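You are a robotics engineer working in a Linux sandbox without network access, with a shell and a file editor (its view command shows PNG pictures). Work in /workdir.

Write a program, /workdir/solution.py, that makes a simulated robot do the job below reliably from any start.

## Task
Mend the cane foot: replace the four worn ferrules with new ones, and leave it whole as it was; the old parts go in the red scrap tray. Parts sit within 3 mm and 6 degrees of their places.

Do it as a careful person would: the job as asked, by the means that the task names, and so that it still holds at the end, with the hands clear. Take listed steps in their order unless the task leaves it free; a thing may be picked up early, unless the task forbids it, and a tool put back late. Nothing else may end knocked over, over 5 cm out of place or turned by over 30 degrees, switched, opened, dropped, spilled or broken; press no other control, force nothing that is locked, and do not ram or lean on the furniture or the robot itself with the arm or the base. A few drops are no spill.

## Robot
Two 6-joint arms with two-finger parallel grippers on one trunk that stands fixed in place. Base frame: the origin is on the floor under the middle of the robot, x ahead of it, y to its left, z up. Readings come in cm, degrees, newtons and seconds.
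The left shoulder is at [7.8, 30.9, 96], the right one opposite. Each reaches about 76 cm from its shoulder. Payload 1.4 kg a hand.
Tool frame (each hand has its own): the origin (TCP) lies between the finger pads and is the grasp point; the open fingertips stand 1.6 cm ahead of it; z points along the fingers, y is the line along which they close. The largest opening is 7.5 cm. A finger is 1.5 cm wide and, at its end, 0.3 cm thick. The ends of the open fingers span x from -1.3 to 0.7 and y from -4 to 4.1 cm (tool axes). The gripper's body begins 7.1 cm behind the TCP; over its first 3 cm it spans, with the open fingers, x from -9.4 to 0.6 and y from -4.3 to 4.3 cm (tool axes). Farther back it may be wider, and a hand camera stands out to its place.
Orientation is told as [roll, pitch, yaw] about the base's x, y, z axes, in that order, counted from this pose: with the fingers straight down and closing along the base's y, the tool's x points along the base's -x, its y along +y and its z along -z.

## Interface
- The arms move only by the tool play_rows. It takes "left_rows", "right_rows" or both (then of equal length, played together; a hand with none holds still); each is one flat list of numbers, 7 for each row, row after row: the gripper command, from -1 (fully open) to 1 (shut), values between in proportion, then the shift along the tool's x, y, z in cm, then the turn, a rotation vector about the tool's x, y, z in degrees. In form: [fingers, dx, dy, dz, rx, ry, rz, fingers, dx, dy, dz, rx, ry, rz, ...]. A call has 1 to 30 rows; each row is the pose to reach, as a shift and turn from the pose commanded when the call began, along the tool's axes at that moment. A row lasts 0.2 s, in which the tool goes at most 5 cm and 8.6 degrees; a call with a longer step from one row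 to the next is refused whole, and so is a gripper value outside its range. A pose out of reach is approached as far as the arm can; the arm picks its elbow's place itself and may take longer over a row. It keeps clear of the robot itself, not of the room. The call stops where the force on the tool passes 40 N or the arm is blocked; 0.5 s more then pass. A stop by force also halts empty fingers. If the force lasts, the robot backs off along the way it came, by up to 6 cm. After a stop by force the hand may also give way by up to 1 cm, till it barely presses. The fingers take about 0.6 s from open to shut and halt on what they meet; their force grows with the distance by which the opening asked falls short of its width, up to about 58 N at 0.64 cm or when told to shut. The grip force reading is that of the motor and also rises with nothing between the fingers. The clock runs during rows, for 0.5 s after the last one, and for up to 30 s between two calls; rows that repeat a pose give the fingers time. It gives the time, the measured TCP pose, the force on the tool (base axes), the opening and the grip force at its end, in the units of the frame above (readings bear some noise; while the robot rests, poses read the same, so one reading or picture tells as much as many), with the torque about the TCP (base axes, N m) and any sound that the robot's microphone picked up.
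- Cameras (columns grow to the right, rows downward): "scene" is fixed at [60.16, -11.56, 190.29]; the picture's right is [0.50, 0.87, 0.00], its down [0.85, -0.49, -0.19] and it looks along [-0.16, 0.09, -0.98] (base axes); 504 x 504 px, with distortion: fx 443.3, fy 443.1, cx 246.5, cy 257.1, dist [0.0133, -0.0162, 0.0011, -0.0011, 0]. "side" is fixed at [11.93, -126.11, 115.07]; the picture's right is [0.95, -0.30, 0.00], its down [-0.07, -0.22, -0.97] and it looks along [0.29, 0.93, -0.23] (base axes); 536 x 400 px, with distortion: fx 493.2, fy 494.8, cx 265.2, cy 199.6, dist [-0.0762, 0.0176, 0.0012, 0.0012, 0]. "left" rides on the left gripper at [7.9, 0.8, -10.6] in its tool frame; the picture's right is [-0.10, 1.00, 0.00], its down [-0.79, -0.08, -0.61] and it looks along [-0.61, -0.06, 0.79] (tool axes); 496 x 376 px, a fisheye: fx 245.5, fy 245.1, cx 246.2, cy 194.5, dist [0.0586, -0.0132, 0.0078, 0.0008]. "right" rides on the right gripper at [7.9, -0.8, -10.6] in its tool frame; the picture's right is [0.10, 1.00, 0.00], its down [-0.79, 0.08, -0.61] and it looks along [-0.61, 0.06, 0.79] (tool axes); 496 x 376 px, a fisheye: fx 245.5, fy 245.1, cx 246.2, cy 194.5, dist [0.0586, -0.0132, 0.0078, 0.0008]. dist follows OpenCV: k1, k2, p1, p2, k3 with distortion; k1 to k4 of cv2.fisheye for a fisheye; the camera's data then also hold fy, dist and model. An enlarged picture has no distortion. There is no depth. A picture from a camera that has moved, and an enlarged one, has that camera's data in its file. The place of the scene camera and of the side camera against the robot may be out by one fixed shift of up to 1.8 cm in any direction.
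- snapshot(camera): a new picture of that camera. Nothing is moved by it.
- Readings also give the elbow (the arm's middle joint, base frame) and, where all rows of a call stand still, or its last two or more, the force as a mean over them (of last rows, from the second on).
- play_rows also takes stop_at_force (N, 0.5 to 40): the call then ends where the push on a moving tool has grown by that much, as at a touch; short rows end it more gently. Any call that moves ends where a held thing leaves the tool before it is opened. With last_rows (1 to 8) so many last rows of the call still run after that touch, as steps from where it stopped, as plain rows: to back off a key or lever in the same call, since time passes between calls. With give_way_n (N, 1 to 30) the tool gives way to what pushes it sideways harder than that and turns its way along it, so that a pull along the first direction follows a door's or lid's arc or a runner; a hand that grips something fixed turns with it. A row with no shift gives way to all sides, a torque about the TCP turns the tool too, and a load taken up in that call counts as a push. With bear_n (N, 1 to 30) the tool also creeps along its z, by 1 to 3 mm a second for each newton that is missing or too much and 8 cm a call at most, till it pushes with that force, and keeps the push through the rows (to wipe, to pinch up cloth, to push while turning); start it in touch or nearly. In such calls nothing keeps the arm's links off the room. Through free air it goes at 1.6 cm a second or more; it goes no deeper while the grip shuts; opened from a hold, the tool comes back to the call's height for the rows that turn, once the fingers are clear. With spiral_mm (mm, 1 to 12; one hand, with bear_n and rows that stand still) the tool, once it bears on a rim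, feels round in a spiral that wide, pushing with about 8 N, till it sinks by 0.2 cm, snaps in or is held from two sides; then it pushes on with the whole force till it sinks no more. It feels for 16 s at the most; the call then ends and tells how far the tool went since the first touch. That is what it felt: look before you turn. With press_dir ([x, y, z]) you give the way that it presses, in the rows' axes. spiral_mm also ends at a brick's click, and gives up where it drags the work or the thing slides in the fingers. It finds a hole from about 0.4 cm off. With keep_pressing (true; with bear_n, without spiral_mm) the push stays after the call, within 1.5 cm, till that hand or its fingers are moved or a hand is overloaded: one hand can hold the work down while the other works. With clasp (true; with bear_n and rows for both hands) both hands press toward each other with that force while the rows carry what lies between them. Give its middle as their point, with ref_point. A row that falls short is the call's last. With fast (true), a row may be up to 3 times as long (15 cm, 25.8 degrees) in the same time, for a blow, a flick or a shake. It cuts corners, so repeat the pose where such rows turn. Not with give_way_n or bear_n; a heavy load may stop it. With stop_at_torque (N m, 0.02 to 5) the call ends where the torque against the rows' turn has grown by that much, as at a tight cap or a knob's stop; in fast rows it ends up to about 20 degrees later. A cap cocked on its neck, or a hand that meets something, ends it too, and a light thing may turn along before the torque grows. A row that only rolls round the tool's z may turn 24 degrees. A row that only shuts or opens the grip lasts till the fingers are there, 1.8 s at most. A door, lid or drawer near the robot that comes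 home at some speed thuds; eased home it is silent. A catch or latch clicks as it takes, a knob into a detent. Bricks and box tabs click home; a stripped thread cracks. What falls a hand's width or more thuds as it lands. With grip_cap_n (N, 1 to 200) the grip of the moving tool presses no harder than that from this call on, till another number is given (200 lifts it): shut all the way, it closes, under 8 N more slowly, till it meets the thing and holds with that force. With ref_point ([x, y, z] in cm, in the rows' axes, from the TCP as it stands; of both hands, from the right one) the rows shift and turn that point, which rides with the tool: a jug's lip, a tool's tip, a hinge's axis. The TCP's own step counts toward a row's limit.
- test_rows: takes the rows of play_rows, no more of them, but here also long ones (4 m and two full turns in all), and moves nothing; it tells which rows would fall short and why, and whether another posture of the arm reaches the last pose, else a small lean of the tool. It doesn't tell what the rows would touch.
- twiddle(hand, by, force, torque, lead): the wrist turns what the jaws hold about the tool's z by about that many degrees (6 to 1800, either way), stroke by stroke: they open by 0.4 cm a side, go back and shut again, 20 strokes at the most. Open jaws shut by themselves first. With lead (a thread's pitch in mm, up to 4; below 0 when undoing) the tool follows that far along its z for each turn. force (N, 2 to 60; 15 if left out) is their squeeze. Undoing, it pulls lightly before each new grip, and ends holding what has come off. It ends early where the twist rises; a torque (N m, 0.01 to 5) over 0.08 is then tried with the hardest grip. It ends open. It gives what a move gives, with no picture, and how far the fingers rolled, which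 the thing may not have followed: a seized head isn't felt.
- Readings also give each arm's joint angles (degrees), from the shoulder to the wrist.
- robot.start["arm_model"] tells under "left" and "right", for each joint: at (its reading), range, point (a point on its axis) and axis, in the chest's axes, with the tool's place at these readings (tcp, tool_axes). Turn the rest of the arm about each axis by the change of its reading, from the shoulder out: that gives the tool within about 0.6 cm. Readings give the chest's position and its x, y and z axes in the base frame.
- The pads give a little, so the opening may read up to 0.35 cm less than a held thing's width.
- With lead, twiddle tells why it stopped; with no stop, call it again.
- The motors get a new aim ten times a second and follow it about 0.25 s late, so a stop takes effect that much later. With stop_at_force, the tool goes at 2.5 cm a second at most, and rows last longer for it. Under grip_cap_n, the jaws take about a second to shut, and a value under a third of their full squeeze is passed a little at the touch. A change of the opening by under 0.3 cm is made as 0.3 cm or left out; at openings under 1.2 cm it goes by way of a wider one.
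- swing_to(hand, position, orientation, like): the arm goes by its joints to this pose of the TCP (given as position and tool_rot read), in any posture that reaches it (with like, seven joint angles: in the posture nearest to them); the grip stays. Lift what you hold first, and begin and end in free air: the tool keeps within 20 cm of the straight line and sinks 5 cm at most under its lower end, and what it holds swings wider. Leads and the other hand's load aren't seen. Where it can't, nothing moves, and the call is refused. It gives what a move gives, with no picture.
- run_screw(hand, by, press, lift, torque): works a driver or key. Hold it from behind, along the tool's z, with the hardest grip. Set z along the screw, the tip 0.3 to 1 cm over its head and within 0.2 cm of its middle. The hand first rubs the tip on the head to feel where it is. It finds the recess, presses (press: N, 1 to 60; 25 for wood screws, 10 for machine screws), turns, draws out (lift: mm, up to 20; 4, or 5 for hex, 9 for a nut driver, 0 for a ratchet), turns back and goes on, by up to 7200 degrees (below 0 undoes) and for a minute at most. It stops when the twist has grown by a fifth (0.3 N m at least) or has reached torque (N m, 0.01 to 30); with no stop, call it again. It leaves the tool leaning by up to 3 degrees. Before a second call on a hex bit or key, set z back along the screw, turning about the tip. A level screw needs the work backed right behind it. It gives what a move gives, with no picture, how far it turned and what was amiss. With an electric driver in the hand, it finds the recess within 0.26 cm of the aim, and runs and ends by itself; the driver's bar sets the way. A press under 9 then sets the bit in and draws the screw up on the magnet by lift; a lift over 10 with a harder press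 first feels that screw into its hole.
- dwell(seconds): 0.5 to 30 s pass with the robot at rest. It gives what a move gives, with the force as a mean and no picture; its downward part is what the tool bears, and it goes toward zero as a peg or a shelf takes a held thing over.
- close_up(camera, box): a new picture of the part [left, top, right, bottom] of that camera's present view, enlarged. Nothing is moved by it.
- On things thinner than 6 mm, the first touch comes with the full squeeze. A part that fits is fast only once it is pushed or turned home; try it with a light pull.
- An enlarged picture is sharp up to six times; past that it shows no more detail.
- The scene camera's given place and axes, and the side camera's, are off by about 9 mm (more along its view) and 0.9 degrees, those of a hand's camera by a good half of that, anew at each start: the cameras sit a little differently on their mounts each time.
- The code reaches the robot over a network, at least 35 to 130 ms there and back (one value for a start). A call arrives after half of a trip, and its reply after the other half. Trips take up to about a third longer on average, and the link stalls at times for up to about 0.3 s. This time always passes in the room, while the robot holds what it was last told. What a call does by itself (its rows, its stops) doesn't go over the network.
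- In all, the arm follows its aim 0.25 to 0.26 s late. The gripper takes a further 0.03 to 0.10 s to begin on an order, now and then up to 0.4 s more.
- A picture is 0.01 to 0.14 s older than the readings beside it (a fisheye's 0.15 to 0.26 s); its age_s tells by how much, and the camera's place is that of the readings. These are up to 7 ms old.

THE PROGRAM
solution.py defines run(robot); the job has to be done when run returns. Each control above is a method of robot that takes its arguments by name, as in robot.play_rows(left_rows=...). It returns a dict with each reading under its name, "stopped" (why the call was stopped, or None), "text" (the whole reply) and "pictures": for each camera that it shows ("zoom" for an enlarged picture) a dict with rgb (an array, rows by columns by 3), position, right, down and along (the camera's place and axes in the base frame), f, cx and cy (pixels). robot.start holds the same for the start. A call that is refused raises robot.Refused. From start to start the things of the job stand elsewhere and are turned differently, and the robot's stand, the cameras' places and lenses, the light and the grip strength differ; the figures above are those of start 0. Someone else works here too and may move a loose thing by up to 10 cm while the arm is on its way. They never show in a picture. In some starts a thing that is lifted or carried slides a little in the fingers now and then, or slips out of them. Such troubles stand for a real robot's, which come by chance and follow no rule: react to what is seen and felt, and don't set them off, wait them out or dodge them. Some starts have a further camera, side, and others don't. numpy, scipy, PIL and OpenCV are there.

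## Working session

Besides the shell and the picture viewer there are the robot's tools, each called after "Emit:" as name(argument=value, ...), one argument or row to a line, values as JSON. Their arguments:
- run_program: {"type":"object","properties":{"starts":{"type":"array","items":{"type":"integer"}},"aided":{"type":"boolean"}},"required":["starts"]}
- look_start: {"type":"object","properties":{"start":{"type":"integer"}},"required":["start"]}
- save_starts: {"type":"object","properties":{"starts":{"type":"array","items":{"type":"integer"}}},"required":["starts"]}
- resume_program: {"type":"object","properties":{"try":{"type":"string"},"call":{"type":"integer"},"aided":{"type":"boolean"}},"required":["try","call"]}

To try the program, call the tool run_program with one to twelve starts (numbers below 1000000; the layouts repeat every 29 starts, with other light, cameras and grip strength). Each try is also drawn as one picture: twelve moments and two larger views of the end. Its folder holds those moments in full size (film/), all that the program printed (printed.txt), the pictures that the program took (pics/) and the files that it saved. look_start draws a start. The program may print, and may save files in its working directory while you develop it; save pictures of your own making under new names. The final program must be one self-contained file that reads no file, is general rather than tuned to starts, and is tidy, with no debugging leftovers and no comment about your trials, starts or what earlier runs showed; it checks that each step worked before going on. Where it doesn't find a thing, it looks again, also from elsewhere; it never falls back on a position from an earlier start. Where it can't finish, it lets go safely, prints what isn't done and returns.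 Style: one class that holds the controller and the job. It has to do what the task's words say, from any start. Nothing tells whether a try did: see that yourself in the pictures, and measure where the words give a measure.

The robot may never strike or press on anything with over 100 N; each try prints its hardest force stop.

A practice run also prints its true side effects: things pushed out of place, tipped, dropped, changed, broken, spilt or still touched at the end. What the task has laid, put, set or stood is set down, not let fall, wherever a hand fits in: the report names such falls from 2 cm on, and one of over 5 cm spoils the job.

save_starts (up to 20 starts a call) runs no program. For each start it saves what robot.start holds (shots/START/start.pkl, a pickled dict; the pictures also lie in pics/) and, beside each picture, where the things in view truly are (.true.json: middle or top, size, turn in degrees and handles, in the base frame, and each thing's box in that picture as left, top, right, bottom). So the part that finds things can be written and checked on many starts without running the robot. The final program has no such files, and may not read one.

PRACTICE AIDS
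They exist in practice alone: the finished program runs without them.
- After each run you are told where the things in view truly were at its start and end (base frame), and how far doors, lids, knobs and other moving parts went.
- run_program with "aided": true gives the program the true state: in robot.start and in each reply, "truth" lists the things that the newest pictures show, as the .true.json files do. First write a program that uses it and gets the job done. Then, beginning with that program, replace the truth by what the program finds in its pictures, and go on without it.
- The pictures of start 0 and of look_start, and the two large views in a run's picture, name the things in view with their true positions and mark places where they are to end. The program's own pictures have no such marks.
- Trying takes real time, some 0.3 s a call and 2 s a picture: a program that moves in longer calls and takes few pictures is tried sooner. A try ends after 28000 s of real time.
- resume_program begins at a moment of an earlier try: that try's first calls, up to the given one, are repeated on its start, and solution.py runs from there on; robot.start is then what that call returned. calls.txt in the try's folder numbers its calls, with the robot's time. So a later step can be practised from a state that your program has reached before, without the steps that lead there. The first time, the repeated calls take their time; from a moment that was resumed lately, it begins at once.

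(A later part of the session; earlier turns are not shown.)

```bash
cd /workdir && wc -l src/*.py && cat src/e_job.py | sed -n 1,420p
```

```text
  294 src/a_geom.py
   92 src/b_arm.py
  204 src/c_scene.py
  179 src/d_plan.py
  901 src/e_job.py
 1670 total
from d_plan import *


# ---------------------------------------------------------------- what the hand cameras see

# A finger's outline (x, distance out from the pad, z): along the curved edge, over the tip, up the back.
FINGER_EDGE = np.array([(-4.43, 0, -3.8), (-3.04, 0, -1.7), (-1.64, 0, 0.4), (-0.51, 0, 1.6), (0.55, 0, 1.49),
                        (0.55, 0.27, 1.48), (0.7, 0.43, -0.5), (0.7, 0.92, -2.2), (0.7, 1.64, -3.8)])
FINGER_ROOT = np.array([(0.7, 3.7, -7), (0.7, 0, -7), (-9, 0, -5.7)])
FERRULE_OUTLINE = solid_outline(FERRULE)
ROD_OUTLINE = joined_outline(solid_outline(ROD, 90, floor=-3.0), solid_outline(([(0.72, 0.0)],), 50))


def fit_loose(view, pos, spread, shade):
    """A ferrule at rest near pos. An outline hardly tells a tilt, so lying flat or standing is preferred to leaning."""
    flat = frame_along(ferrule_axis(rad(np.arange(0, 360, 20)), LYING))
    leaning = frame_along(ferrule_axis(*grid(rad(np.arange(0, 360, 30)), rad([60, 105]))))
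    kinds = ((flat, [2, 2, 8], 0.05), (frame_along(np.array([UP, -UP])), [2, 2, 0.01], 0.05), (leaning, [6, 6, 8], 0))
    fits = [(fit_outline(view, FERRULE_OUTLINE, pos, rots, spread, rad(lean), shade), bonus) for rots, lean, bonus in kinds]
    return max(fits, key=lambda pair: pair[0].rank + pair[1])[0]


def fit_seated(view, pos, spread, shade):
    """A ferrule on a leg."""
    return fit_outline(view, FERRULE_OUTLINE, pos, [np.eye(3)], spread, rad([2.5, 2.5, 0.01]), shade)


def fit_rod(view, top, spread):
    """The top of a bare leg. The gap between two legs has a like outline, but not one colour all the way down."""
    def patchiness(pos, rot):
        across = np.outer(np.linspace(-0.6, 0.6, 7), unit(np.cross(pos - view.pos, rot[:, 2])))
        pixels = project(view, pos + across - np.linspace(0.9, 2.8, 8)[:, None, None] * rot[:, 2])
        pixels = pixels[np.all(in_picture(view, pixels) & (sample(view.hidden, pixels) < 0.5), axis=1)]
        return 2 * max(sample(tones(view.rgb), pixels).std(axis=0).mean() - 0.08, 0) if len(pixels) > 2 else 0

    return fit_outline(view, ROD_OUTLINE, top, [np.eye(3)], spread, rad([2.5, 2.5, 0.01]), "other",
                       tries=8 if spread > 0.5 else 3, flaw=patchiness)


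def fit_held(view, hold, width):
    """A new ferrule in the fingers. It may have slid or swung, and is squeezed oval unless it is at a leg's top."""
    pos, rot = view.tool
    oval = np.diag([1, np.interp(width, [2.75, 2.94, 3.08], [0.91, 0.94, 1.0]), 1])
    best = None
    for slide, pivot in ((0, 0), (1.2, 0), (0, -20), (0, 20), (0, -40), (0, 40)):
        swing = turn([0, rad(pivot), 0])
        place = pos + rot @ (PINCH + swing @ (hold.pos - PINCH)) - slide * UP
        fit = fit_outline(view, FERRULE_OUTLINE, place, [rot @ oval @ frame_along(swing @ hold.axis)],
                          [0.35, 0.2, 0.35], rad([1, 5, 1]), "black", frame=rot)
        if best is None or fit.score > best.score + 0.05:
            best = fit
        if best.score > 0.72:
            break
    return best


def calibrate_lens(picture, pos, rot, opening):
    """The hand camera's pose in the tool frame: as given, and as the fingers in its picture show it to be."""
    lens = view_of(picture)
    lens.pos, lens.rot = (lens.pos - pos) @ rot, rot.T @ lens.rot
    given = lens.pos, lens.rot
    finger = FINGER_EDGE + [0, opening / 2, 0]
    fit = fit_outline(lens, line_outline([finger, finger[::-1] * [1, -1, 1]]), np.zeros(3), [np.eye(3)],
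                      0.4, rad(0.5), "black")
    if fit.score > 0.35:
        lens.pos, lens.rot = (lens.pos - fit.pos) @ fit.rot, fit.rot.T @ lens.rot
    return given, lens


def cover_hull(view, corners):
    """Marks a convex thing as hiding what lies behind it."""
    edges = np.linspace(corners[:, None], corners[None], 6).reshape(-1, 3)
    cv2.fillConvexPoly(view.hidden, cv2.convexHull(np.clip(project(view, edges), -9999, 9999).astype(np.int32)), 1.0)


def arm_shadow(view, arm, joints):
    """The pixels of a fixed camera that an arm would cover."""
    centres, radii = arm_balls(arm, joints, arm.opening, arm.hold)
    sizes = view.f[0] * (radii + 1) / np.maximum((centres - view.pos) @ view.rot[:, 2], 5)
    covered = np.zeros_like(view.hidden)
    for (u, v), size in zip(np.clip(project(view, centres), -9999, 9999), sizes):
        cv2.circle(covered, (int(u), int(v)), int(size), 1.0, -1)
    return covered


def nearby(pos, things, reach):
    """How many of the things lie within reach of a place, as seen from above."""
    return sum(np.linalg.norm((thing.pos - pos)[:2]) < reach for thing in things)


def mouth_offset(ferrule, rod):
    """How far a ferrule's mouth is above a leg's top, and how far beside it."""
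    offset = ferrule.pos - 2 * ferrule.axis - rod.pos
    gap = offset @ rod.axis
    return gap, np.linalg.norm(offset - gap * rod.axis)


class CaneMender:
    """Leads both arms and does the job with them. A step that goes wrong raises RuntimeError and is taken anew."""

    def __init__(self, robot):
        self.robot = robot
        self.reading = robot.start
        self.told = ""                      # the whole reply to the last move, with what was heard
        self.chest = np.array(robot.start["chest position"], float)
        self.arms = [self.wake(hand) for hand in HANDS]
        self.views = {name: view_of(picture) for name, picture in robot.start["pictures"].items()}
        self.scene_shift = np.zeros(3)      # how far the scene camera is from its given place
        self.table = self.chest[2] - 22     # a usual working height, until the cane foot is measured
        self.tabletop, self.paper = table_regions(self.views["scene"], self.table)
        self.fitter = self.helper = self.cane = self.tray = self.board = None
        self.legs, self.loose = [], []      # loose: the ferrules on the table or in the tray
        self.missed = []                    # where a hand has worked in vain, and how it was turned
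        self.survey_due = self.recovery_due = False

    def wake(self, hand):
        arm = arm_geometry(self.robot.start, hand)
        pos, rot = read_pose(self.robot.start, hand)
        arm.name, arm.opening, arm.hold, arm.parked = hand, FULL_OPENING, None, False
        arm.aim = arm.joints = inverse(arm, pos, rot)[0]
        arm.sag, arm.way, arm.friction = np.zeros(6), np.zeros(6), FRICTION.copy()
        arm.tray_failures = 0               # how often the arm has found no way into the tray
        arm.mount, arm.lens = calibrate_lens(self.robot.start["pictures"][hand], pos, rot, self.width(arm))
        return arm

    # ------------------------------------------------------------ moving

    def pose(self, arm):
        return read_pose(self.reading, arm.name)

    def width(self, arm):
        return self.reading[arm.name + "_gripper_width"]

    def send(self, arm, aims, **options):
        """Plays one row for each commanded posture. Tells why they were stopped, if they were."""
        fingers = float(np.clip(1 - 2 * arm.opening / FULL_OPENING, -1, 1))
        for first in range(0, len(aims), 30):
            here, frame = forward(arm, arm.aim)
            pos, rot = forward(arm, aims[first:first + 30])
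            rows = np.c_[np.full(len(pos), fingers), (pos - here) @ frame, np.degrees(turn_vector(frame.T @ rot))]
            self.reading = self.robot.play_rows(**{arm.name + "_rows": rows.ravel().tolist()}, **options)
            arm.joints, arm.aim = inverse(arm, *self.pose(arm))[0], aims[first:first + 30][-1]
            self.told, stopped = self.reading["text"], self.reading["stopped"]
            if "out of reach" in self.told:
                stopped = stopped or "unable to reach a pose"
            if stopped:
                self.stay(arm)
                return stopped
        return None

    def stay(self, arm):
        """Commands the pose that the arm has now. Rows count from the command, so after a stop it is set anew."""
        arm.aim, arm.way = arm.joints + arm.sag, np.zeros(6)
        pos, rot = forward(arm, arm.aim)
        angles = Rotation.from_matrix(rot @ FINGERS_DOWN).as_euler("xyz", degrees=True)
        with suppress(self.robot.Refused):
            self.reading = self.robot.swing_to(hand=arm.name, position=pos.tolist(), orientation=angles.tolist(),
                                               like=list(self.reading[arm.name + "_joint angles"]))
            arm.joints = inverse(arm, *self.pose(arm))[0]
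            self.told += self.reading["text"]

    def follow(self, arm, stretches, pace=1.0, touch=False, **options):
        """Leads the arm through stretches of postures, commanding ahead of them by what the joints will trail.

        Where no touch is expected, the trailing is learnt from where the arm comes to rest, and a stop is an error."""
        before, aims = arm.joints, [arm.aim]
        for stretch in stretches:
            path = [aims[-1]]
            for joints in stretch:
                if joints is not before:
                    arm.way = np.clip(arm.way + (joints - before) / rad(0.1), -1, 1)
                path.append(np.clip(joints + arm.sag + arm.friction * arm.way, *arm.limits + rad([[2], [-2]])))
                before = joints
            aims += list(paced(arm, np.array(path), pace))
        arm.parked = False
        stopped = self.send(arm, np.array(aims[1:] + aims[-1:]), **options)
        if touch:
            return
        if stopped:
            raise RuntimeError(f"the {arm.name} arm was {stopped}")
        if np.linalg.norm(self.pose(arm)[0] - forward(arm, before)[0]) > 3 or np.abs(before - arm.joints).max() > rad(7):
            arm.sag = np.zeros(6)
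            self.stay(arm)
            raise RuntimeError(f"something holds the {arm.name} arm back")
        miss = np.clip(before - arm.joints, -rad(1.5), rad(1.5))
        arm.sag = np.clip(arm.sag + 0.45 * miss, -rad(4), rad(4))
        arm.friction = np.clip(arm.friction + 0.15 * miss * arm.way, 0.3 * FRICTION, 3 * FRICTION)

    def move(self, arm, pos, rot=None, **how):
        """Takes the tool straight to a pose nearby."""
        here, frame = self.pose(arm)
        parts = np.linspace(0, 1, 7)[1:, None]
        rots = turn(parts * turn_vector((frame if rot is None else rot) @ frame.T)) @ frame
        self.follow(arm, [inverse(arm, here + parts * (pos - here), rots)[0]], **how)

    def lift(self, arm, height=HOVER):
        pos, _ = self.pose(arm)
        self.move(arm, pos + height * UP, pace=0.6)

    def grip(self, arm, opening, force=200):
        arm.opening = opening
        self.send(arm, np.array([arm.aim] * 2), grip_cap_n=force)

    def bear(self, arm, joints, *forces, **how):
        """From a posture at which the tool is held fast, pulls up with each force in turn (below zero: pushes)."""
        self.follow(arm, [[joints + strain(arm, joints, force * UP)] for force in forces], touch=True, **how)

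    def tugs(self, arm, joints, way):
        """Pulls up (way 1) or pushes down (way -1) on what the hand has seized, harder after each yield.

        Soft joints must be commanded far past the posture for a high force. In plain rows the robot allows that
        only for a moment, so the last tugs are made under its own force control."""
        for force in (28, 36):
            self.bear(arm, joints, way * force, way * force, 16 if way > 0 else -3)
            yield
        for force in (28, 40):
            direction = way * UP @ forward(arm, arm.aim)[1]
            self.bear(arm, joints, *[way * force] * 5, bear_n=30, press_dir=direction.tolist())
            self.stay(arm)
            yield

    def travel(self, arm, goal):
        """Takes the arm to a posture, round whatever is in the way."""
        other = self.arms[arm is self.arms[0]]
        room = self.room()
        centres, radii = (part[-24::2] for part in arm_balls(other, other.joints, other.opening))
        room.blocks += [block(centre, [0, 0, 0], rounding=radius + 3) for centre, radius in zip(centres, radii)]
        stretches = route(room, arm, goal)
        if stretches is None:
            raise RuntimeError(f"no free way for the {arm.name} arm")
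        self.follow(arm, [stretch[1:] for stretch in stretches], pace=0.6 if arm.hold else 1.0)

    def hover(self, arm, pos, rot, height=HOVER):
        """Brings the tool over a pose, with the other arm out of the way."""
        for other in self.arms:
            if other is not arm and not other.parked:
                self.park(other)
        self.travel(arm, inverse(arm, pos + height * UP, rot)[0])

    def sink_to(self, arm, pos, rot):
        """Comes to a pose from above, every joint always from the same side, so that it then sinks straight on."""
        goal, above = inverse(arm, np.array([pos, pos + UP]), np.array([rot, rot]))[0]
        side = np.where(np.abs(above - goal) > rad(0.1), np.sign(above - goal), 1)
        back = goal + side * np.maximum(np.abs(above - goal), rad(0.6))
        self.follow(arm, [[back], [goal]], pace=0.3)

    def park(self, arm, wanted=None):
        """Draws an arm in, where it hides the least of the wanted places from the scene camera."""
        view = self.views["scene"]
        pixels = project(view, np.dstack([PLAN_XY, np.full(PLAN_XY.shape[:2], self.table)])[::6, ::6])
        wanted = self.work_area() if wanted is None else wanted
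        outward = np.sign(arm.base[1] - self.chest[1])
        postures = [np.r_[outward * rad(bearing), TUCKED] for bearing in (30, 45, 15, 0, -20, -40)]
        costs = [np.sum(sample(arm_shadow(view, arm, joints), pixels) * wanted[::6, ::6]) + 3 * k
                 for k, joints in enumerate(postures)]
        goal = postures[int(np.argmin(costs))]
        if np.abs(goal - arm.joints).max() > rad(5):
            self.travel(arm, goal)
        arm.parked = True

    # ------------------------------------------------------------ looking

    def look(self, camera, point=None, radius=None):
        """A view in the base frame; with a point, an enlarged one of the ball around it."""
        arm = next((arm for arm in self.arms if arm.name == camera), None)
        if point is None:
            view = view_of(self.robot.snapshot(camera=camera)["pictures"][camera])
        else:
            wide = self.views[camera] if arm is None else arm.lens
            if arm is not None:
                pos, rot = self.pose(arm)
                point = (point - pos) @ rot
            size = np.array(wide.rgb.shape[1::-1])
            half = np.clip(wide.f[0] * radius / np.linalg.norm(point - wide.pos), size[0] / 12, size.min() / 2 - 1)
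            middle = np.clip(project(wide, point), half, size - half)
            box = [int(edge) for edge in np.r_[middle - half, middle + half]]
            view = view_of(self.robot.close_up(camera=camera, box=box)["pictures"]["zoom"])
        view.camera = camera
        if arm is None:
            view.pos = view.pos + self.scene_shift
            for each in self.arms:
                view.hidden = np.maximum(view.hidden, arm_shadow(view, each, each.joints))
            if point is None:
                self.views[camera] = view
            return view
        rot = view.rot @ arm.mount[1].T
        pos = view.pos - rot @ arm.mount[0]
        view.pos, view.rot, view.tool = pos + rot @ arm.lens.pos, rot @ arm.lens.rot, (pos, rot)
        finger = np.vstack([FINGER_EDGE, FINGER_ROOT]) + [0, self.width(arm) / 2, 0]
        for corners in (finger, finger * [1, -1, 1], np.c_[tuple(grid([-9.4, 0.7], [-6, 6], [-7, -10]))]):
            cover_hull(view, pos + corners @ rot.T)
        return view

    def work_area(self):
        near = np.min([np.linalg.norm(PLAN_XY - arm.base[:2], axis=2) for arm in self.arms], axis=0) < 72
        return (near & (self.paper < 0)) * np.where(self.tabletop > 0, 1.0, 0.3 * (self.tabletop > -25))

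    def scene_views(self):
        """Pictures of the scene camera, the arms each time uncovering what they hid before."""
        wanted = self.work_area()
        for _ in range(3):
            for arm in self.arms:
                self.park(arm, wanted)
            view = self.look("scene")
            yield view
            wanted = wanted * np.where(plan_of(view, self.table, view.hidden) > 0.5, 5, 0.2)

    def hand_views(self):
        """Pictures of the hand cameras from above the table."""
        for arm in self.arms:
            for bearing in rad([-40, 0, 40]):
                pos, rot = arm.base + 36 * heading(bearing) + (self.table + 26) * UP, tool_rotation(bearing, 0.1)
                if plan_value(self.tabletop, pos[None])[0] > -15:
                    self.hover(arm, pos, rot, 0)
                    yield self.look(arm.name)

    def find_cane(self):
        for view in self.scene_views():
            tops, _ = guess_cane(view, self.table + FOOT_HEIGHT)
            zoom = self.look("scene", tops.mean(axis=0), 14)
            fits = [fit_outline(zoom, FERRULE_OUTLINE, top - 2 * UP, [np.eye(3)], [0.4, 0.4, 0.3], 0.005, "grey", tries=2)
                    for top in tops]
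            good = np.array([fit.score for fit in fits]) > 0.4
            if good.sum() >= 3:
                break
        else:
            raise RuntimeError("the cane foot is not to be seen")
        seen = on_level(zoom, project(zoom, [fit.pos + 1.5 * UP for fit in fits]), tops[0, 2] - 0.5)[good] @ [1, 1j, 0]
        stretch, middle = np.polyfit(LEG_PLACES[good] @ [1, 1j, 0], seen, 1)
        middle = zoom.pos + ([middle.real, middle.imag, tops[0, 2] - 0.5] - zoom.pos) / abs(stretch)
        self.table = middle[2] + 0.5 - FOOT_HEIGHT
        self.cane = Record(pos=np.r_[middle[:2], self.table], rot=turn(np.angle(stretch) * UP))
        self.fitter, self.helper = sorted(self.arms, key=lambda arm: np.linalg.norm(arm.base - self.cane.pos))
        self.legs = [Record(pos=self.cane.pos + self.cane.rot @ place + (FOOT_HEIGHT - 2) * UP, state="worn")
                     for place in LEG_PLACES]
        self.legs.sort(key=lambda leg: np.linalg.norm(leg.pos - self.fitter.base))
        self.tabletop, self.paper = table_regions(view, self.table)

    def register(self):
        """Finds how far the scene camera is off, by looking at a ferrule from close by."""
        leg = self.legs[0]
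        pos, rot, _ = self.leg_grasp(leg)
        expected = leg.pos
        for height, spread in ((9.0, 1.8), (HOVER, 0.8)):
            self.hover(self.fitter, pos + expected - leg.pos, rot, height)
            seen = fit_seated(self.look(self.fitter.name, expected, 2.8 + 2 * spread), expected, spread, "grey")
            if seen.score < 0.4:
                raise RuntimeError("the hand camera doesn't see the ferrule that the scene camera shows")
            expected = seen.pos
        shift = expected - leg.pos
        self.scene_shift, self.table = self.scene_shift + shift, self.table + shift[2]
        for thing in (self.cane, self.views["scene"], *self.legs):
            thing.pos = thing.pos + shift
        for leg in self.legs:
            leg.seat = leg.pos              # where the hand camera sees the middle of a seated ferrule
        self.map_table(self.views["scene"])

    def map_table(self, view, anew=True):
        """Notes where the table's top, the peg board and the tray are. A further view only adds to that."""
        regions = table_regions(view, self.table)
        self.tabletop, self.paper = regions if anew else np.maximum(regions, (self.tabletop, self.paper))
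        board = find_board(view, self.table, self.tabletop > 4)
        if self.board is None or board.score > (0.9 if anew else 1) * self.board.score:
            self.board = board
        tray = find_tray(view, self.table, self.tabletop > -15)
        if tray.share > 0.5 and (anew or self.tray is None):
            for ferrule in filter(self.in_tray, self.loose):
                ferrule.pos = ferrule.pos + tray.pos - self.tray.pos
            self.tray = tray

    def in_tray(self, ferrule):
        return self.tray is not None and bool(depth_in_tray(self.tray, ferrule.pos) > 0.5)

    def scrapped(self, loose):
        return sum(ferrule.worn and self.in_tray(ferrule) for ferrule in loose)

    def survey(self):
        """Finds the tray and all ferrules that are not on a leg or in a hand."""
        found = []
        for k, view in enumerate(chain(self.scene_views(), self.hand_views())):
            if view.camera == "scene":
                self.map_table(view, anew=k == 0)
            self.add_ferrules(view, found, first=k == 0)
            if self.tray is not None and not self.lacking(found):
                break
        if self.tray is None:
            raise RuntimeError("the scrap tray is not to be seen")
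        hidden = [old for old in self.loose if old.worn and self.in_tray(old) and not nearby(old.pos, found, 2.8)]
        self.loose = found + hidden[:max(self.scrapped(self.loose) - self.scrapped(found), 0)]
        self.survey_due = False

    def lacking(self, loose):
        """The kinds (worn or not) of which a ferrule is neither among these nor on a leg, in a hand or in the tray."""
        things = [ferrule for ferrule in loose if self.misses(ferrule) < 2] + [arm.hold for arm in self.arms if arm.hold]
        new = sum(not thing.worn for thing in things) + sum(leg.state in ("loose", "done") for leg in self.legs)
        worn = sum(thing.worn for thing in things) + sum(leg.state == "worn" for leg in self.legs)
        worn += max(self.scrapped(self.loose) - self.scrapped(loose), 0)
        return [kind for kind, count in ((False, new), (True, worn)) if count < 4]

    def misses(self, ferrule):
        return nearby(ferrule.pos, self.missed, 2.2)

    def add_ferrules(self, view, found, first):
        """Takes a closer look at each spot that may be a loose ferrule. Later views only add what is lacking."""
        spots = rubber_spots(plan_of(view, self.table + 1.5)) * np.sqrt(self.work_area())
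        spots *= plan_of(view, self.table + 1.5, view.hidden) < 0.5
        zoom, apart = None, 2.2 if view.camera == "scene" else 5.0
        for x, y, strength in peaks(spots, 24, 2.5):
            spot = np.array([x, y, self.table + 1.5])
            if strength < (0.16 if self.lacking(found) else 0.35 if first else np.inf):
                break
            if self.on_cane(view, spot) or nearby(spot, found, apart):
                continue
            if zoom is None or not in_picture(zoom, project(zoom, spot + 3.5 * heading(np.arange(6)))).all():
                zoom = self.look(view.camera, spot, 9)
            fit = fit_loose(zoom, spot, [0.5, 0.5, 0.4], "grey")
            pos, worn = self.at_rest(zoom, fit), looks_worn(zoom, fit)
            if fit.score > 0.72 and not nearby(pos, found, apart) and (first or worn in self.lacking(found)):
                found.append(Record(pos=pos, axis=fit.axis, worn=worn))
```

```bash
cd /workdir && sed -n 420,901p src/e_job.py
```

```text
    def on_cane(self, view, spot):
        """Whether what shows at this spot is a part of the cane foot or its clamp."""
        ray = np.linspace(spot, spot + (view.pos - spot) * FOOT_HEIGHT / (view.pos - spot)[2], 12)
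        return any(distance_to(part, ray).min() < 0 for part in self.cane_blocks())

    def at_rest(self, view, ferrule):
        """The place on a ferrule's line of sight at which it rests on the table or the peg board."""
        ends = ferrule.pos + np.outer([-1.6, 1.6], ferrule.axis)
        inside = np.abs((ends - self.board.pos) @ turn(self.board.yaw * UP))[:, :2].max(axis=1) < BOARD_HALF - 0.4
        height = self.table + resting_height(ferrule.axis) + BOARD_HEIGHT * inside.all()
        return on_level(view, project(view, ferrule.pos), height)

    # ------------------------------------------------------------ what is in the way

    def cane_blocks(self, without=()):
        blocks = [block(self.cane.pos + 2 * UP, [6.2, 6.2, 2.2], self.cane.rot)]
        for leg in self.legs:
            bend = np.r_[leg.pos[:2], self.table + 5.6]
            blocks.append(bar(self.cane.pos + 4.6 * UP, bend, 1.0))
            if not any(leg is other for other in without):
                blocks.append(bar(bend, leg.pos, 1.0) if leg.state == "bare" else bar(bend + 2 * UP, leg.pos + UP, 1.7))
        return blocks

    def room(self, without=()):
        """Everything that a hand has to keep clear of, but for the things it is after."""
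        plate = block(self.chest + [3, 0, -12], [11.3, 41.5, 2.2])        # on which the arms stand
        blocks = [plate, bar(self.chest - 60 * UP, self.chest + 70 * UP, 8)]
        blocks += [bar(arm.base + plate.pos[2] * UP, arm.base + self.chest[2] * UP, 6) for arm in self.arms]
        if self.cane:
            blocks += self.cane_blocks(without)
        if self.tray:
            rot = turn(self.tray.yaw * UP)
            for side in ([1, 0], [-1, 0], [0, 1], [0, -1]):
                middle = self.tray.pos + rot @ np.r_[side * TRAY_HALF, TRAY_HEIGHT / 2]
                blocks.append(block(middle, np.r_[np.abs(side[::-1]) * TRAY_HALF, TRAY_HEIGHT / 2], rot))
        if self.board:
            rot = turn(self.board.yaw * UP)
            blocks.append(block(self.board.pos, [BOARD_HALF, BOARD_HALF, BOARD_HEIGHT], rot, soft=True))
            blocks += [block(self.board.pos + rot @ peg, [0, 0, 2.1], rounding=0.8, soft=True) for peg in PEG_PLACES]
        blocks += [bar(other.pos - 0.8 * other.axis, other.pos + other.axis, 1.6, soft=True)
                   for other in self.loose if not any(other is thing for thing in without)]
        return Record(table=self.table, tabletop=self.tabletop, paper=self.paper, plate=plate, blocks=blocks,
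                      missed=self.missed)

    # ------------------------------------------------------------ taking the worn ferrules off

    def leg_grasp(self, leg):
        """The tool's pose and hold for a ferrule on a leg: nearly upright, where the arm is stiffest along the leg."""
        slopes = rad(np.arange(0, 46, 3))
        holds = [hold_across(slope, HEAD, pinch=np.array([-0.4, 0, -0.1])) for slope in slopes]
        costs, pos, rot = best_poses(self.room([leg]), self.fitter, holds, leg.pos[None], UP[None], rises=(0, 3, 6))
        best = int(np.argmin(costs[:, 0] + 12 * (slopes - rad(12)) ** 2))
        if not np.isfinite(costs[best, 0]):
            raise RuntimeError("a leg is out of reach")
        return pos[best, 0], rot[best, 0], holds[best]

    def take_hold(self, arm, hold, seen, rot, force):
        """Goes down round a ferrule that the hand camera has just seen, and shuts the fingers on it."""
        pos = seen.pos - rot @ hold.pos
        arm.opening = hold.width + 1.6
        for _ in range(3):
            self.sink_to(arm, pos + 3 * UP, rot)
            miss = np.linalg.norm(self.pose(arm)[0] - pos - 3 * UP)
            if miss < 0.3:
                break
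        if miss > 1.0:
            raise RuntimeError(f"the {arm.name} hand doesn't get over a ferrule")
        self.move(arm, pos, rot, pace=0.25, touch=True)
        self.grip(arm, 0, force)
        if self.width(arm) > hold.width + 0.1:
            self.grip(arm, 0, force)
        if not 1.9 < self.width(arm) < hold.width + 0.3:
            raise RuntimeError(f"the {arm.name} hand shut on {self.width(arm):.1f} cm, which is no ferrule")

    def seize(self, leg):
        """Takes a firm hold of the ferrule on a leg. A leg that turns out to have none is noted as bare."""
        arm = self.fitter
        pos, rot, hold = self.leg_grasp(leg)
        arm.opening, hold.worn, hold.offered = FULL_OPENING, leg.state == "worn", None
        with self.trying(pos, rot):
            self.hover(arm, pos, rot)
            view = self.look(arm.name, leg.seat, 4.4)
            seen = fit_seated(view, leg.seat, 0.8, "grey" if hold.worn else "black")
            if seen.score < 0.5:
                if fit_rod(view, leg.seat + ROD_TOP * UP, 0.8).score > max(seen.score, 0.45):
                    leg.state = "bare"
                raise RuntimeError("no ferrule is to be seen on a leg")
            if hold.worn:
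                leg.seat = seen.pos
            self.take_hold(arm, hold, seen, turn_between(UP, seen.axis) @ rot, FIRM_GRIP)
        return hold

    def pull_off(self, leg, hold):
        """Pulls the seized ferrule off its leg."""
        arm = self.fitter
        (start, rot), joints = self.pose(arm), arm.joints
        for _ in self.tugs(arm, joints, 1):
            if self.pose(arm)[0][2] - start[2] > 2:
                break
        else:
            self.bear(arm, joints, 0)
            raise RuntimeError("a ferrule doesn't come off its leg")
        self.move(arm, start + max(6, self.pose(arm)[0][2] - start[2]) * UP, rot, touch=True)
        self.check_hold(arm)
        arm.hold, leg.state = hold, "bare"

    def scrap(self, arm):
        """Sets the worn ferrule in the hand down on a free part of the tray's floor."""
        floor = np.c_[tuple(grid(np.linspace(-6.5, 6.5, 14), np.linspace(-4, 4, 9), [0.4]))]
        pose = self.resting_pose(arm, self.tray.pos + floor @ turn(self.tray.yaw * UP).T, np.zeros(len(floor)))
        if pose is None:
            arm.tray_failures += 1
            self.lay_down(arm, None)
            return
        self.hover(arm, *pose, 6)
        if not arm.hold.offered and tray_has_moved(self.look("scene"), self.tray):
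            arm.hold.offered = self.tray
            self.survey()
            return
        self.set_down(arm, *pose)

    def resting_pose(self, arm, spots, spot_costs):
        """The best tool pose for setting the ferrule in the hand down on one of the spots, whichever way up.

        Where the hand doesn't fit in, it may let go a finger's width above the ground."""
        rng, count = np.random.default_rng(0), 60000
        spot, drop = rng.integers(len(spots), size=count), rng.choice([0, 0, 0.6, 1.2], count)
        rot = tool_rotation(*rad([rng.uniform(-180, 180, count), rng.uniform(0, 66, count), rng.normal(0, 6, count)]))
        places = spots[spot] + np.outer(drop + resting_height(rot @ arm.hold.axis), UP)
        pos = places - rot @ arm.hold.pos
        some = np.flatnonzero(inverse(arm, pos, rot)[1] > rad(4))[:6000]
        costs, places, pos, rot = (spot_costs[spot] + 1.5 * drop)[some], places[some], pos[some], rot[some]
        costs += pose_costs(self.room(), arm, pos, rot, arm.hold.width + 1.0, rises=(0, 3, 6))
        here, frame = self.pose(arm)
        costs += np.linalg.norm(rot - frame, axis=(1, 2)) + 0.02 * np.linalg.norm(pos - here, axis=1)
        costs += ~stays_put(rot @ arm.hold.axis)
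        for other in self.loose:
            apart = np.linalg.norm((places - other.pos)[:, :2], axis=1)
            costs += np.where(apart > 3.8, 2 * np.maximum(5 - apart, 0) ** 2, np.inf)
        return (pos[np.argmin(costs)], rot[np.argmin(costs)]) if np.isfinite(costs).any() else None

    def set_down(self, arm, pos, rot):
        hold = arm.hold
        self.move(arm, pos - 0.2 * UP, rot, pace=0.5, touch=True)
        self.check_hold(arm)
        self.grip(arm, hold.width + 1.0)
        arm.hold = None
        self.loose.append(Record(pos=pos + rot @ hold.pos, axis=rot @ hold.axis, worn=hold.worn))
        self.survey_due |= not stays_put(self.loose[-1].axis)
        self.lift(arm, 6)

    def check_hold(self, arm):
        if self.width(arm) < 1.5:
            raise RuntimeError(f"a ferrule has slipped out of the {arm.name} hand")

    # ------------------------------------------------------------ bringing the new ferrules

    def fitting_poses(self, leg, holds):
        """For each hold: the cost and the tool's pose for putting a ferrule on a leg with both in side view."""
        room = self.room([leg])
        for other in self.legs:
            if other is not leg:
                in_line = leg.pos + 14 * unit(leg.pos - other.pos)
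                room.blocks.append(bar(in_line - 3 * UP, in_line + 6 * UP, 1.0, soft=True))
        costs, pos, rot = best_poses(room, self.fitter, holds, leg.pos[None], UP[None], rises=(0, 3, 5.5))
        tilts = np.arcsin(-rot[:, 0, 2, 0])
        usable = np.array([abs(hold.axis[1]) < 0.3 and place_held(hold)[0] > 0.2 for hold in holds]) & (tilts > rad(38))
        return np.where(usable, costs[:, 0] + 2 * np.maximum(tilts - rad(50), 0), np.inf), pos[:, 0], rot[:, 0]

    def finishing_costs(self, arm, holds, leg):
        """For each hold, what it costs the arm to bring a ferrule to the leg; with no leg, to the tray."""
        if leg is None:
            return np.full(len(holds), 9 * arm.tray_failures + max(np.linalg.norm((self.tray.pos - arm.base)[:2]) - 70, 0))
        return self.fitting_poses(leg, holds)[0] if arm is self.fitter else np.full(len(holds), np.inf)

    def way_stations(self, origin, leg, ferrule=None):
        """Free places to lay a ferrule down, each with an axis and the cost of its way from origin to its goal."""
        room = self.room([ferrule])
        spots = np.dstack([PLAN_XY, np.full(PLAN_XY.shape[:2], self.table + 1.4)])
        space = np.min([distance_to(obstacle, spots) for obstacle in room.blocks] + [self.tabletop, -self.paper], axis=0)
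        reaches = [np.linalg.norm(PLAN_XY - arm.base[:2], axis=2) for arm in (self.fitter, self.helper)]
        bother = (0.1 * np.maximum(8 - space, 0) ** 2 + 0.02 * np.linalg.norm(spots - (leg or self.tray).pos, axis=2)
                  + 0.01 * np.maximum(np.min(reaches, axis=0) - 44, 0) ** 2 + 0.1 * np.maximum(12 - self.tabletop, 0))
        bother[(space < 4) | (reaches[0] > 58)] = 9
        shared, own = bother + 0.05 * np.maximum(reaches[1] - 54, 0) ** 2, np.where(reaches[1] > 56, bother, 9)
        spots = np.vstack([peaks(-shared, 8, 5), peaks(-own, 8, 5)])
        spots = spots[spots[:, 2] > -8]
        if not len(spots):
            raise RuntimeError("no room to lay a ferrule down")
        spot, way = grid(np.arange(len(spots)), rad(np.arange(0, 360, 20)))
        axes, holds = ferrule_axis(way, LYING), NECK_HOLDS[::2]
        places = np.c_[spots[spot, :2], self.table + resting_height(axes)]
        handling = np.array([best_poses(room, arm, holds, places, axes, rises=(0, HOVER))[0] for arm in self.arms])
        finishing = np.array([self.finishing_costs(arm, holds, leg) for arm in self.arms])
        onward = np.min(handling + finishing[..., None], axis=(0, 1), initial=30) - spots[spot, 2]
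        for _ in range(2):
            relayed = handling + RELAY + np.min(handling + onward, axis=2, keepdims=True)
            onward = np.minimum(onward, relayed.min(axis=(0, 1)) - spots[spot, 2])
        to_cane = np.linalg.norm((np.linspace(origin, places, 12) - self.cane.pos)[..., :2], axis=2).min(axis=0)
        onward += 0.02 * np.linalg.norm(places - origin, axis=1) + 2 * (to_cane < 11)
        # A ferrule that can't be laid flat is let go tilted, and sinks onto its side.
        best = np.argsort(onward.reshape(len(spots), -1))[:, :3] + np.flatnonzero(way == 0)[:, None]
        tilted, tilt = grid(best.ravel(), rad([100, 115]))
        station, tilt = np.r_[np.arange(len(spot)), tilted], np.r_[np.full(len(spot), LYING), tilt]
        axes = ferrule_axis(way[station], tilt)
        return np.c_[places[station, :2], self.table + resting_height(axes)], axes, onward[station] + 10 * (tilt - LYING)

    def plan_pick(self, ferrule, leg):
        """The arm, hold and tool rotation for a loose ferrule that make the rest of its way the easiest."""
        room, options, stations = self.room([ferrule]), [], None
        for arm in (self.fitter, self.helper):
            costs, _, rot = best_poses(room, arm, HOLDS, ferrule.pos[None], ferrule.axis[None])
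            costs = costs[:, 0] + [hold.cost for hold in HOLDS]
            possible = np.flatnonzero(costs < costs.min() + 6)
            if not len(possible):
                continue
            holds = [HOLDS[k] for k in possible]
            stations = stations or self.way_stations(ferrule.pos, leg, ferrule)
            laying = best_poses(room, arm, holds, *stations[:2], rises=(0, HOVER))[0]
            onward = np.minimum(self.finishing_costs(arm, holds, leg), RELAY + np.min(laying + stations[2], axis=1))
            options += [(costs[k] + rest, arm, HOLDS[k], rot[k, 0]) for k, rest in zip(possible, onward)]
        if not any(np.isfinite(option[0]) for option in options):
            raise RuntimeError("no way to pick up a ferrule")
        return min(options, key=lambda option: option[0])[1:]

    def sight_loose(self, arm, ferrule):
        """A loose ferrule's pose as the hand camera sees it; if it isn't at its place, it is looked for around there."""
        for spread, clear in ((1.0, 0.45), (2.5, 0.65)):
            view = self.look(arm.name, ferrule.pos, 3 + 2.5 * spread)
            seen = fit_loose(view, ferrule.pos, [spread, spread, 0.7], "grey" if ferrule.worn else "black")
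            if seen.score > clear:
                return seen
        raise RuntimeError("a ferrule is not where it was seen")

    def approach(self, ferrule, leg):
        """Brings a hand over a loose ferrule. If that lies otherwise than thought, the grasp is planned anew.

        Gives the arm, the hold, the tool's rotation and the ferrule as last seen (None if no two looks agree)."""
        for _ in range(3):
            arm, hold, rot = self.plan_pick(ferrule, leg)
            arm.opening = FULL_OPENING
            self.hover(arm, ferrule.pos - rot @ hold.pos, rot)
            seen = self.sight_loose(arm, ferrule)
            aimed = turn_between(ferrule.axis, seen.axis) @ rot
            if (np.linalg.norm(seen.pos - ferrule.pos) < 2.5 and angle_between(seen.axis, ferrule.axis) < rad(14)
                    and inverse(arm, seen.pos - aimed @ hold.pos, aimed)[1] > rad(2)):
                return arm, hold, rot, seen
            ground = np.clip(seen.pos[2] - resting_height(seen.axis), self.table, self.table + BOARD_HEIGHT)
            ferrule.axis, ferrule.pos = seen.axis, np.r_[seen.pos[:2], ground + resting_height(seen.axis)]
        return arm, hold, rot, None

    def fetch(self, ferrule, leg):
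        """Picks a loose ferrule up."""
        with self.trying(ferrule.pos, np.zeros((3, 3))):
            arm, hold, rot, seen = self.approach(ferrule, leg)
        with self.trying(ferrule.pos, rot):
            if seen is None:
                raise RuntimeError("the hand camera can't tell how a ferrule lies")
            self.take_hold(arm, hold, seen, turn_between(ferrule.axis, seen.axis) @ rot, LIGHT_GRIP)
        arm.hold = Record(**vars(hold), worn=ferrule.worn, offered=None)
        self.loose = [other for other in self.loose if other is not ferrule]
        self.lift(arm)
        self.check_hold(arm)

    def lay_down(self, arm, leg):
        """Lays the ferrule in the hand on the table, so that it can next be taken for the leg, or for the tray."""
        places, axes, onward = self.way_stations(self.pose(arm)[0], leg)
        costs, pos, rot = best_poses(self.room(), arm, [arm.hold], places, axes)
        best = int(np.argmin(costs[0] + onward))
        pose = pos[0, best], rot[0, best]
        if not np.isfinite(costs[0, best]):
            pose = self.resting_pose(arm, places * [1, 1, 0] + self.table * UP, onward)
        if pose is None:
            raise RuntimeError("no way to lay a ferrule down")
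        self.hover(arm, *pose, 3)
        self.set_down(arm, *pose)

    # ------------------------------------------------------------ putting the new ferrules on

    def sight_held(self, leg_top, spread):
        """A view of the ferrule in the fitter's hand and of the leg's top, and that ferrule's pose. Updates the hold."""
        arm, hold = self.fitter, self.fitter.hold
        self.check_hold(arm)
        pos, rot = self.pose(arm)
        ends = np.array([pos + rot @ hold.pos + 1.5 * UP, leg_top - 2.2 * UP])
        view = self.look(arm.name, ends.mean(axis=0), np.linalg.norm(ends[0] - ends[1]) / 2 + spread)
        held = fit_held(view, hold, self.width(arm))
        if held.score < 0.5:
            raise RuntimeError("the ferrule in the hand is not to be seen")
        pos, rot = view.tool
        hold.pos, hold.axis = (held.pos - pos) @ rot, held.axis @ rot
        cover_hull(view, held.pos + np.vstack([r * heading(np.arange(12) * np.pi / 6) + s * UP
                                               for r, s in ((1.3, -2.05), (1.7, 2))]) @ held.rot.T)
        return view, held

    def put_on(self, leg, pos, rot):
        """Lines the ferrule's mouth up with the leg by sight, slides it on and lets go."""
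        arm = self.fitter
        arm.hold.offered = leg
        top, axes, spread = leg.seat + ROD_TOP * UP, [UP], 0.8
        self.hover(arm, pos + leg.seat - leg.pos, rot, ROD_TOP + 5.3)
        leg.state = "loose"                 # should the ferrule get away from here on, it may end on the leg
        for attempt in range(16):
            view, held = self.sight_held(top, spread)
            rod = fit_rod(view, top, spread)
            if rod.score < 0.5:
                if spread > 0.5:
                    raise RuntimeError("the bare leg is not to be seen")
                self.lift(arm, 2)
                spread = 0.8
                continue
            axes.append(rod.axis)
            top, rod.axis, spread = rod.pos, unit(np.median(axes, axis=0)), 0.25
            gap, aside = mouth_offset(held, rod)
            if 0 < gap < 1.1 and aside < 0.15 + 0.01 * attempt and angle_between(held.axis, rod.axis) < rad(5):
                if self.slide_on(held, rod):
                    break
                self.move(arm, self.pose(arm)[0] + 2 * UP, pace=0.4, touch=True)
                continue
            if gap < 0.1:
                self.move(arm, self.pose(arm)[0] + (1.0 - gap) * UP, touch=True)
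            askew = angle_between(rot @ arm.hold.axis, rod.axis)
            rot = turn_between(rot @ arm.hold.axis, rod.axis) @ rot
            along, off = place_held(arm.hold)
            if rot[2, 2] > -np.cos(rad(78)) or along > 2.5 or off > 0.9:
                raise RuntimeError("a ferrule has shifted in the fingers")
            height = 2.6 + min(7 * max(askew - rad(3), 0), 2)
            self.sink_to(arm, top + height * rod.axis - rot @ arm.hold.pos, rot)
        else:
            raise RuntimeError("a ferrule doesn't go onto its leg")
        self.grip(arm, 5.0)
        arm.hold = None
        self.lift(arm, 4)

    def slide_on(self, held, rod):
        """Lowers the ferrule's mouth onto the leg and works it down in small circles. Tells whether it went on."""
        arm, quarters = self.fitter, np.arange(9)
        pos, rot = self.pose(arm)
        ahead = unit(rot[:, 2] * [1, 1, 0])
        circles = -0.15 * ahead - 0.35 * turn(np.outer(quarters * np.pi / 2, -UP)) @ ahead
        way = np.vstack([circles - np.outer(0.2 + 0.15 * quarters, UP), -0.1 * ahead - 1.5 * UP])
        start = pos - (mouth_offset(held, rod)[0] + 0.3) * UP
        self.move(arm, start, rot, pace=0.2, touch=True)
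        for _ in range(3):
            self.follow(arm, [[inverse(arm, place, rot)[0]] for place in start + way], pace=0.4, touch=True)
            held = self.sight_held(rod.pos, 0.25)[1]
            gap, aside = mouth_offset(held, rod)
            if gap < -0.9 and aside < 0.5:
                return True
            if gap > -0.15 or aside > 0.4:
                break
            pos, rot = self.pose(arm)
            start = pos + (2 + place_held(arm.hold)[0]) * (rod.axis - held.axis)
        return False

    def press_home(self, leg):
        """Takes the ferrule anew from above and pushes it home. If no snap is heard, tries it with a light pull."""
        arm, hold = self.fitter, self.seize(leg)
        self.bear(arm, arm.joints, -8, pace=0.3)
        joints = arm.joints
        if not any("heard: snap" in self.told for _ in self.tugs(arm, joints, -1)):
            self.bear(arm, joints + arm.sag, 10, 10, pace=0.3)
            pos, rot = self.pose(arm)
            if (pos + rot @ hold.pos - leg.seat)[2] > 1.3:
                self.pull_off(leg, hold)
                raise RuntimeError("a new ferrule doesn't hold on its leg")
            self.bear(arm, joints, -3, pace=0.3)
        self.grip(arm, 5.0)
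        leg.state = "done"
        self.lift(arm)

    # ------------------------------------------------------------ the job

    def step(self):
        """Does the next thing that is due. Tells whether there was one."""
        def leg_that_is(state):
            return next((leg for leg in self.legs if leg.state == state), None)

        def effort(ferrule):
            return np.linalg.norm(ferrule.pos - self.cane.pos) + 50 * self.misses(ferrule)

        holder = next((arm for arm in self.arms if arm.hold), None)
        strays = [each for each in self.loose if each.worn and not self.in_tray(each) and self.misses(each) < 3]
        spares = [each for each in self.loose if not each.worn]
        leg = leg_that_is("bare")
        if self.recovery_due:
            self.recover()
        elif self.board is None:
            self.find_cane()
            self.register()
        elif holder and holder.hold.worn:
            self.scrap(holder)
            self.survey_due |= not leg_that_is("worn")
        elif holder:
            self.deliver(holder, leg)
        elif self.survey_due or self.tray is None:
            self.survey()
        elif leg_that_is("worn"):          # those nearest to the tray first, since they stand in the way to it
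            leg = min((leg for leg in self.legs if leg.state == "worn"), key=lambda leg: np.linalg.norm(leg.pos - self.tray.pos))
            self.pull_off(leg, self.seize(leg))
        elif strays and min(arm.tray_failures for arm in self.arms) < 2:
            self.fetch(min(strays, key=effort), None)
        elif leg_that_is("loose"):
            self.press_home(leg_that_is("loose"))
            self.survey_due = not (leg and spares)
        elif leg and spares:
            self.fetch(min(spares, key=effort), leg)
        else:
            return False
        return True

    def deliver(self, arm, leg):
        """Puts the new ferrule in the hand on the leg, or else lays it down where it can be taken better."""
        offered, leg = arm.hold.offered, arm.hold.offered or leg or self.legs[0]
        cost, pos, rot = (part[0] for part in self.fitting_poses(leg, [arm.hold]))
        if arm is self.fitter and leg.state == "bare" and np.isfinite(cost) and not offered:
            with self.trying(pos, rot):
                self.put_on(leg, pos, rot)
            return
        self.lay_down(arm, leg)
        if offered:
            leg.state = "bare"

    def recover(self):
        """After a step has gone wrong: frees the hands that hold nothing loose, and has the table looked over."""
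        self.recovery_due, self.survey_due = False, bool(self.board)
        for arm in self.arms:
            if not arm.parked:
                self.stay(arm)
            if arm.hold:
                self.send(arm, np.array([arm.aim] * 8))
                arm.hold = arm.hold if self.width(arm) > 1.5 else None
            if not arm.hold and arm.opening < 3:
                self.grip(arm, 5.0)
            pos, _ = self.pose(arm)
            if pos[2] < self.table + FOOT_HEIGHT + 4 and not arm.parked:
                self.move(arm, pos + 4 * UP, touch=True)

    def withdraw(self):
        """Sets down whatever is still held and draws both arms in."""
        for arm in self.arms:
            if arm.hold:
                self.lay_down(arm, self.legs[0])
        for arm in self.arms:
            self.park(arm)

    @contextmanager
    def trying(self, pos, rot):
        """Notes a place, and the tool's rotation at it, as missed if the enclosed steps go wrong."""
        self.missed.append(Record(pos=pos, rot=rot))
        yield
        self.missed.pop()

    def attempt(self, action):
        """What the action returns, or None if it goes wrong."""
        try:
            return action()
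        except (RuntimeError, self.robot.Refused) as mishap:
            print("Trouble:", mishap)
            self.recovery_due = True
            return None

    def run(self):
        mishaps = 0
        for _ in range(120):
            busy = self.attempt(self.step)
            mishaps += busy is None
            if busy is False or mishaps > 14:
                break
        if self.recovery_due:
            self.attempt(self.recover)
        self.attempt(self.withdraw)
        fitted, scrapped = sum(leg.state == "done" for leg in self.legs), min(self.scrapped(self.loose), 4)
        if fitted < 4 or scrapped < 4:
            print(f"Not done: {4 - fitted} new ferrules are not fitted, {4 - scrapped} worn ones are not in the tray.")
        else:
            print("Done: four new ferrules are fitted, and the worn ones are in the scrap tray.")


def run(robot):
    CaneMender(robot).run()
```

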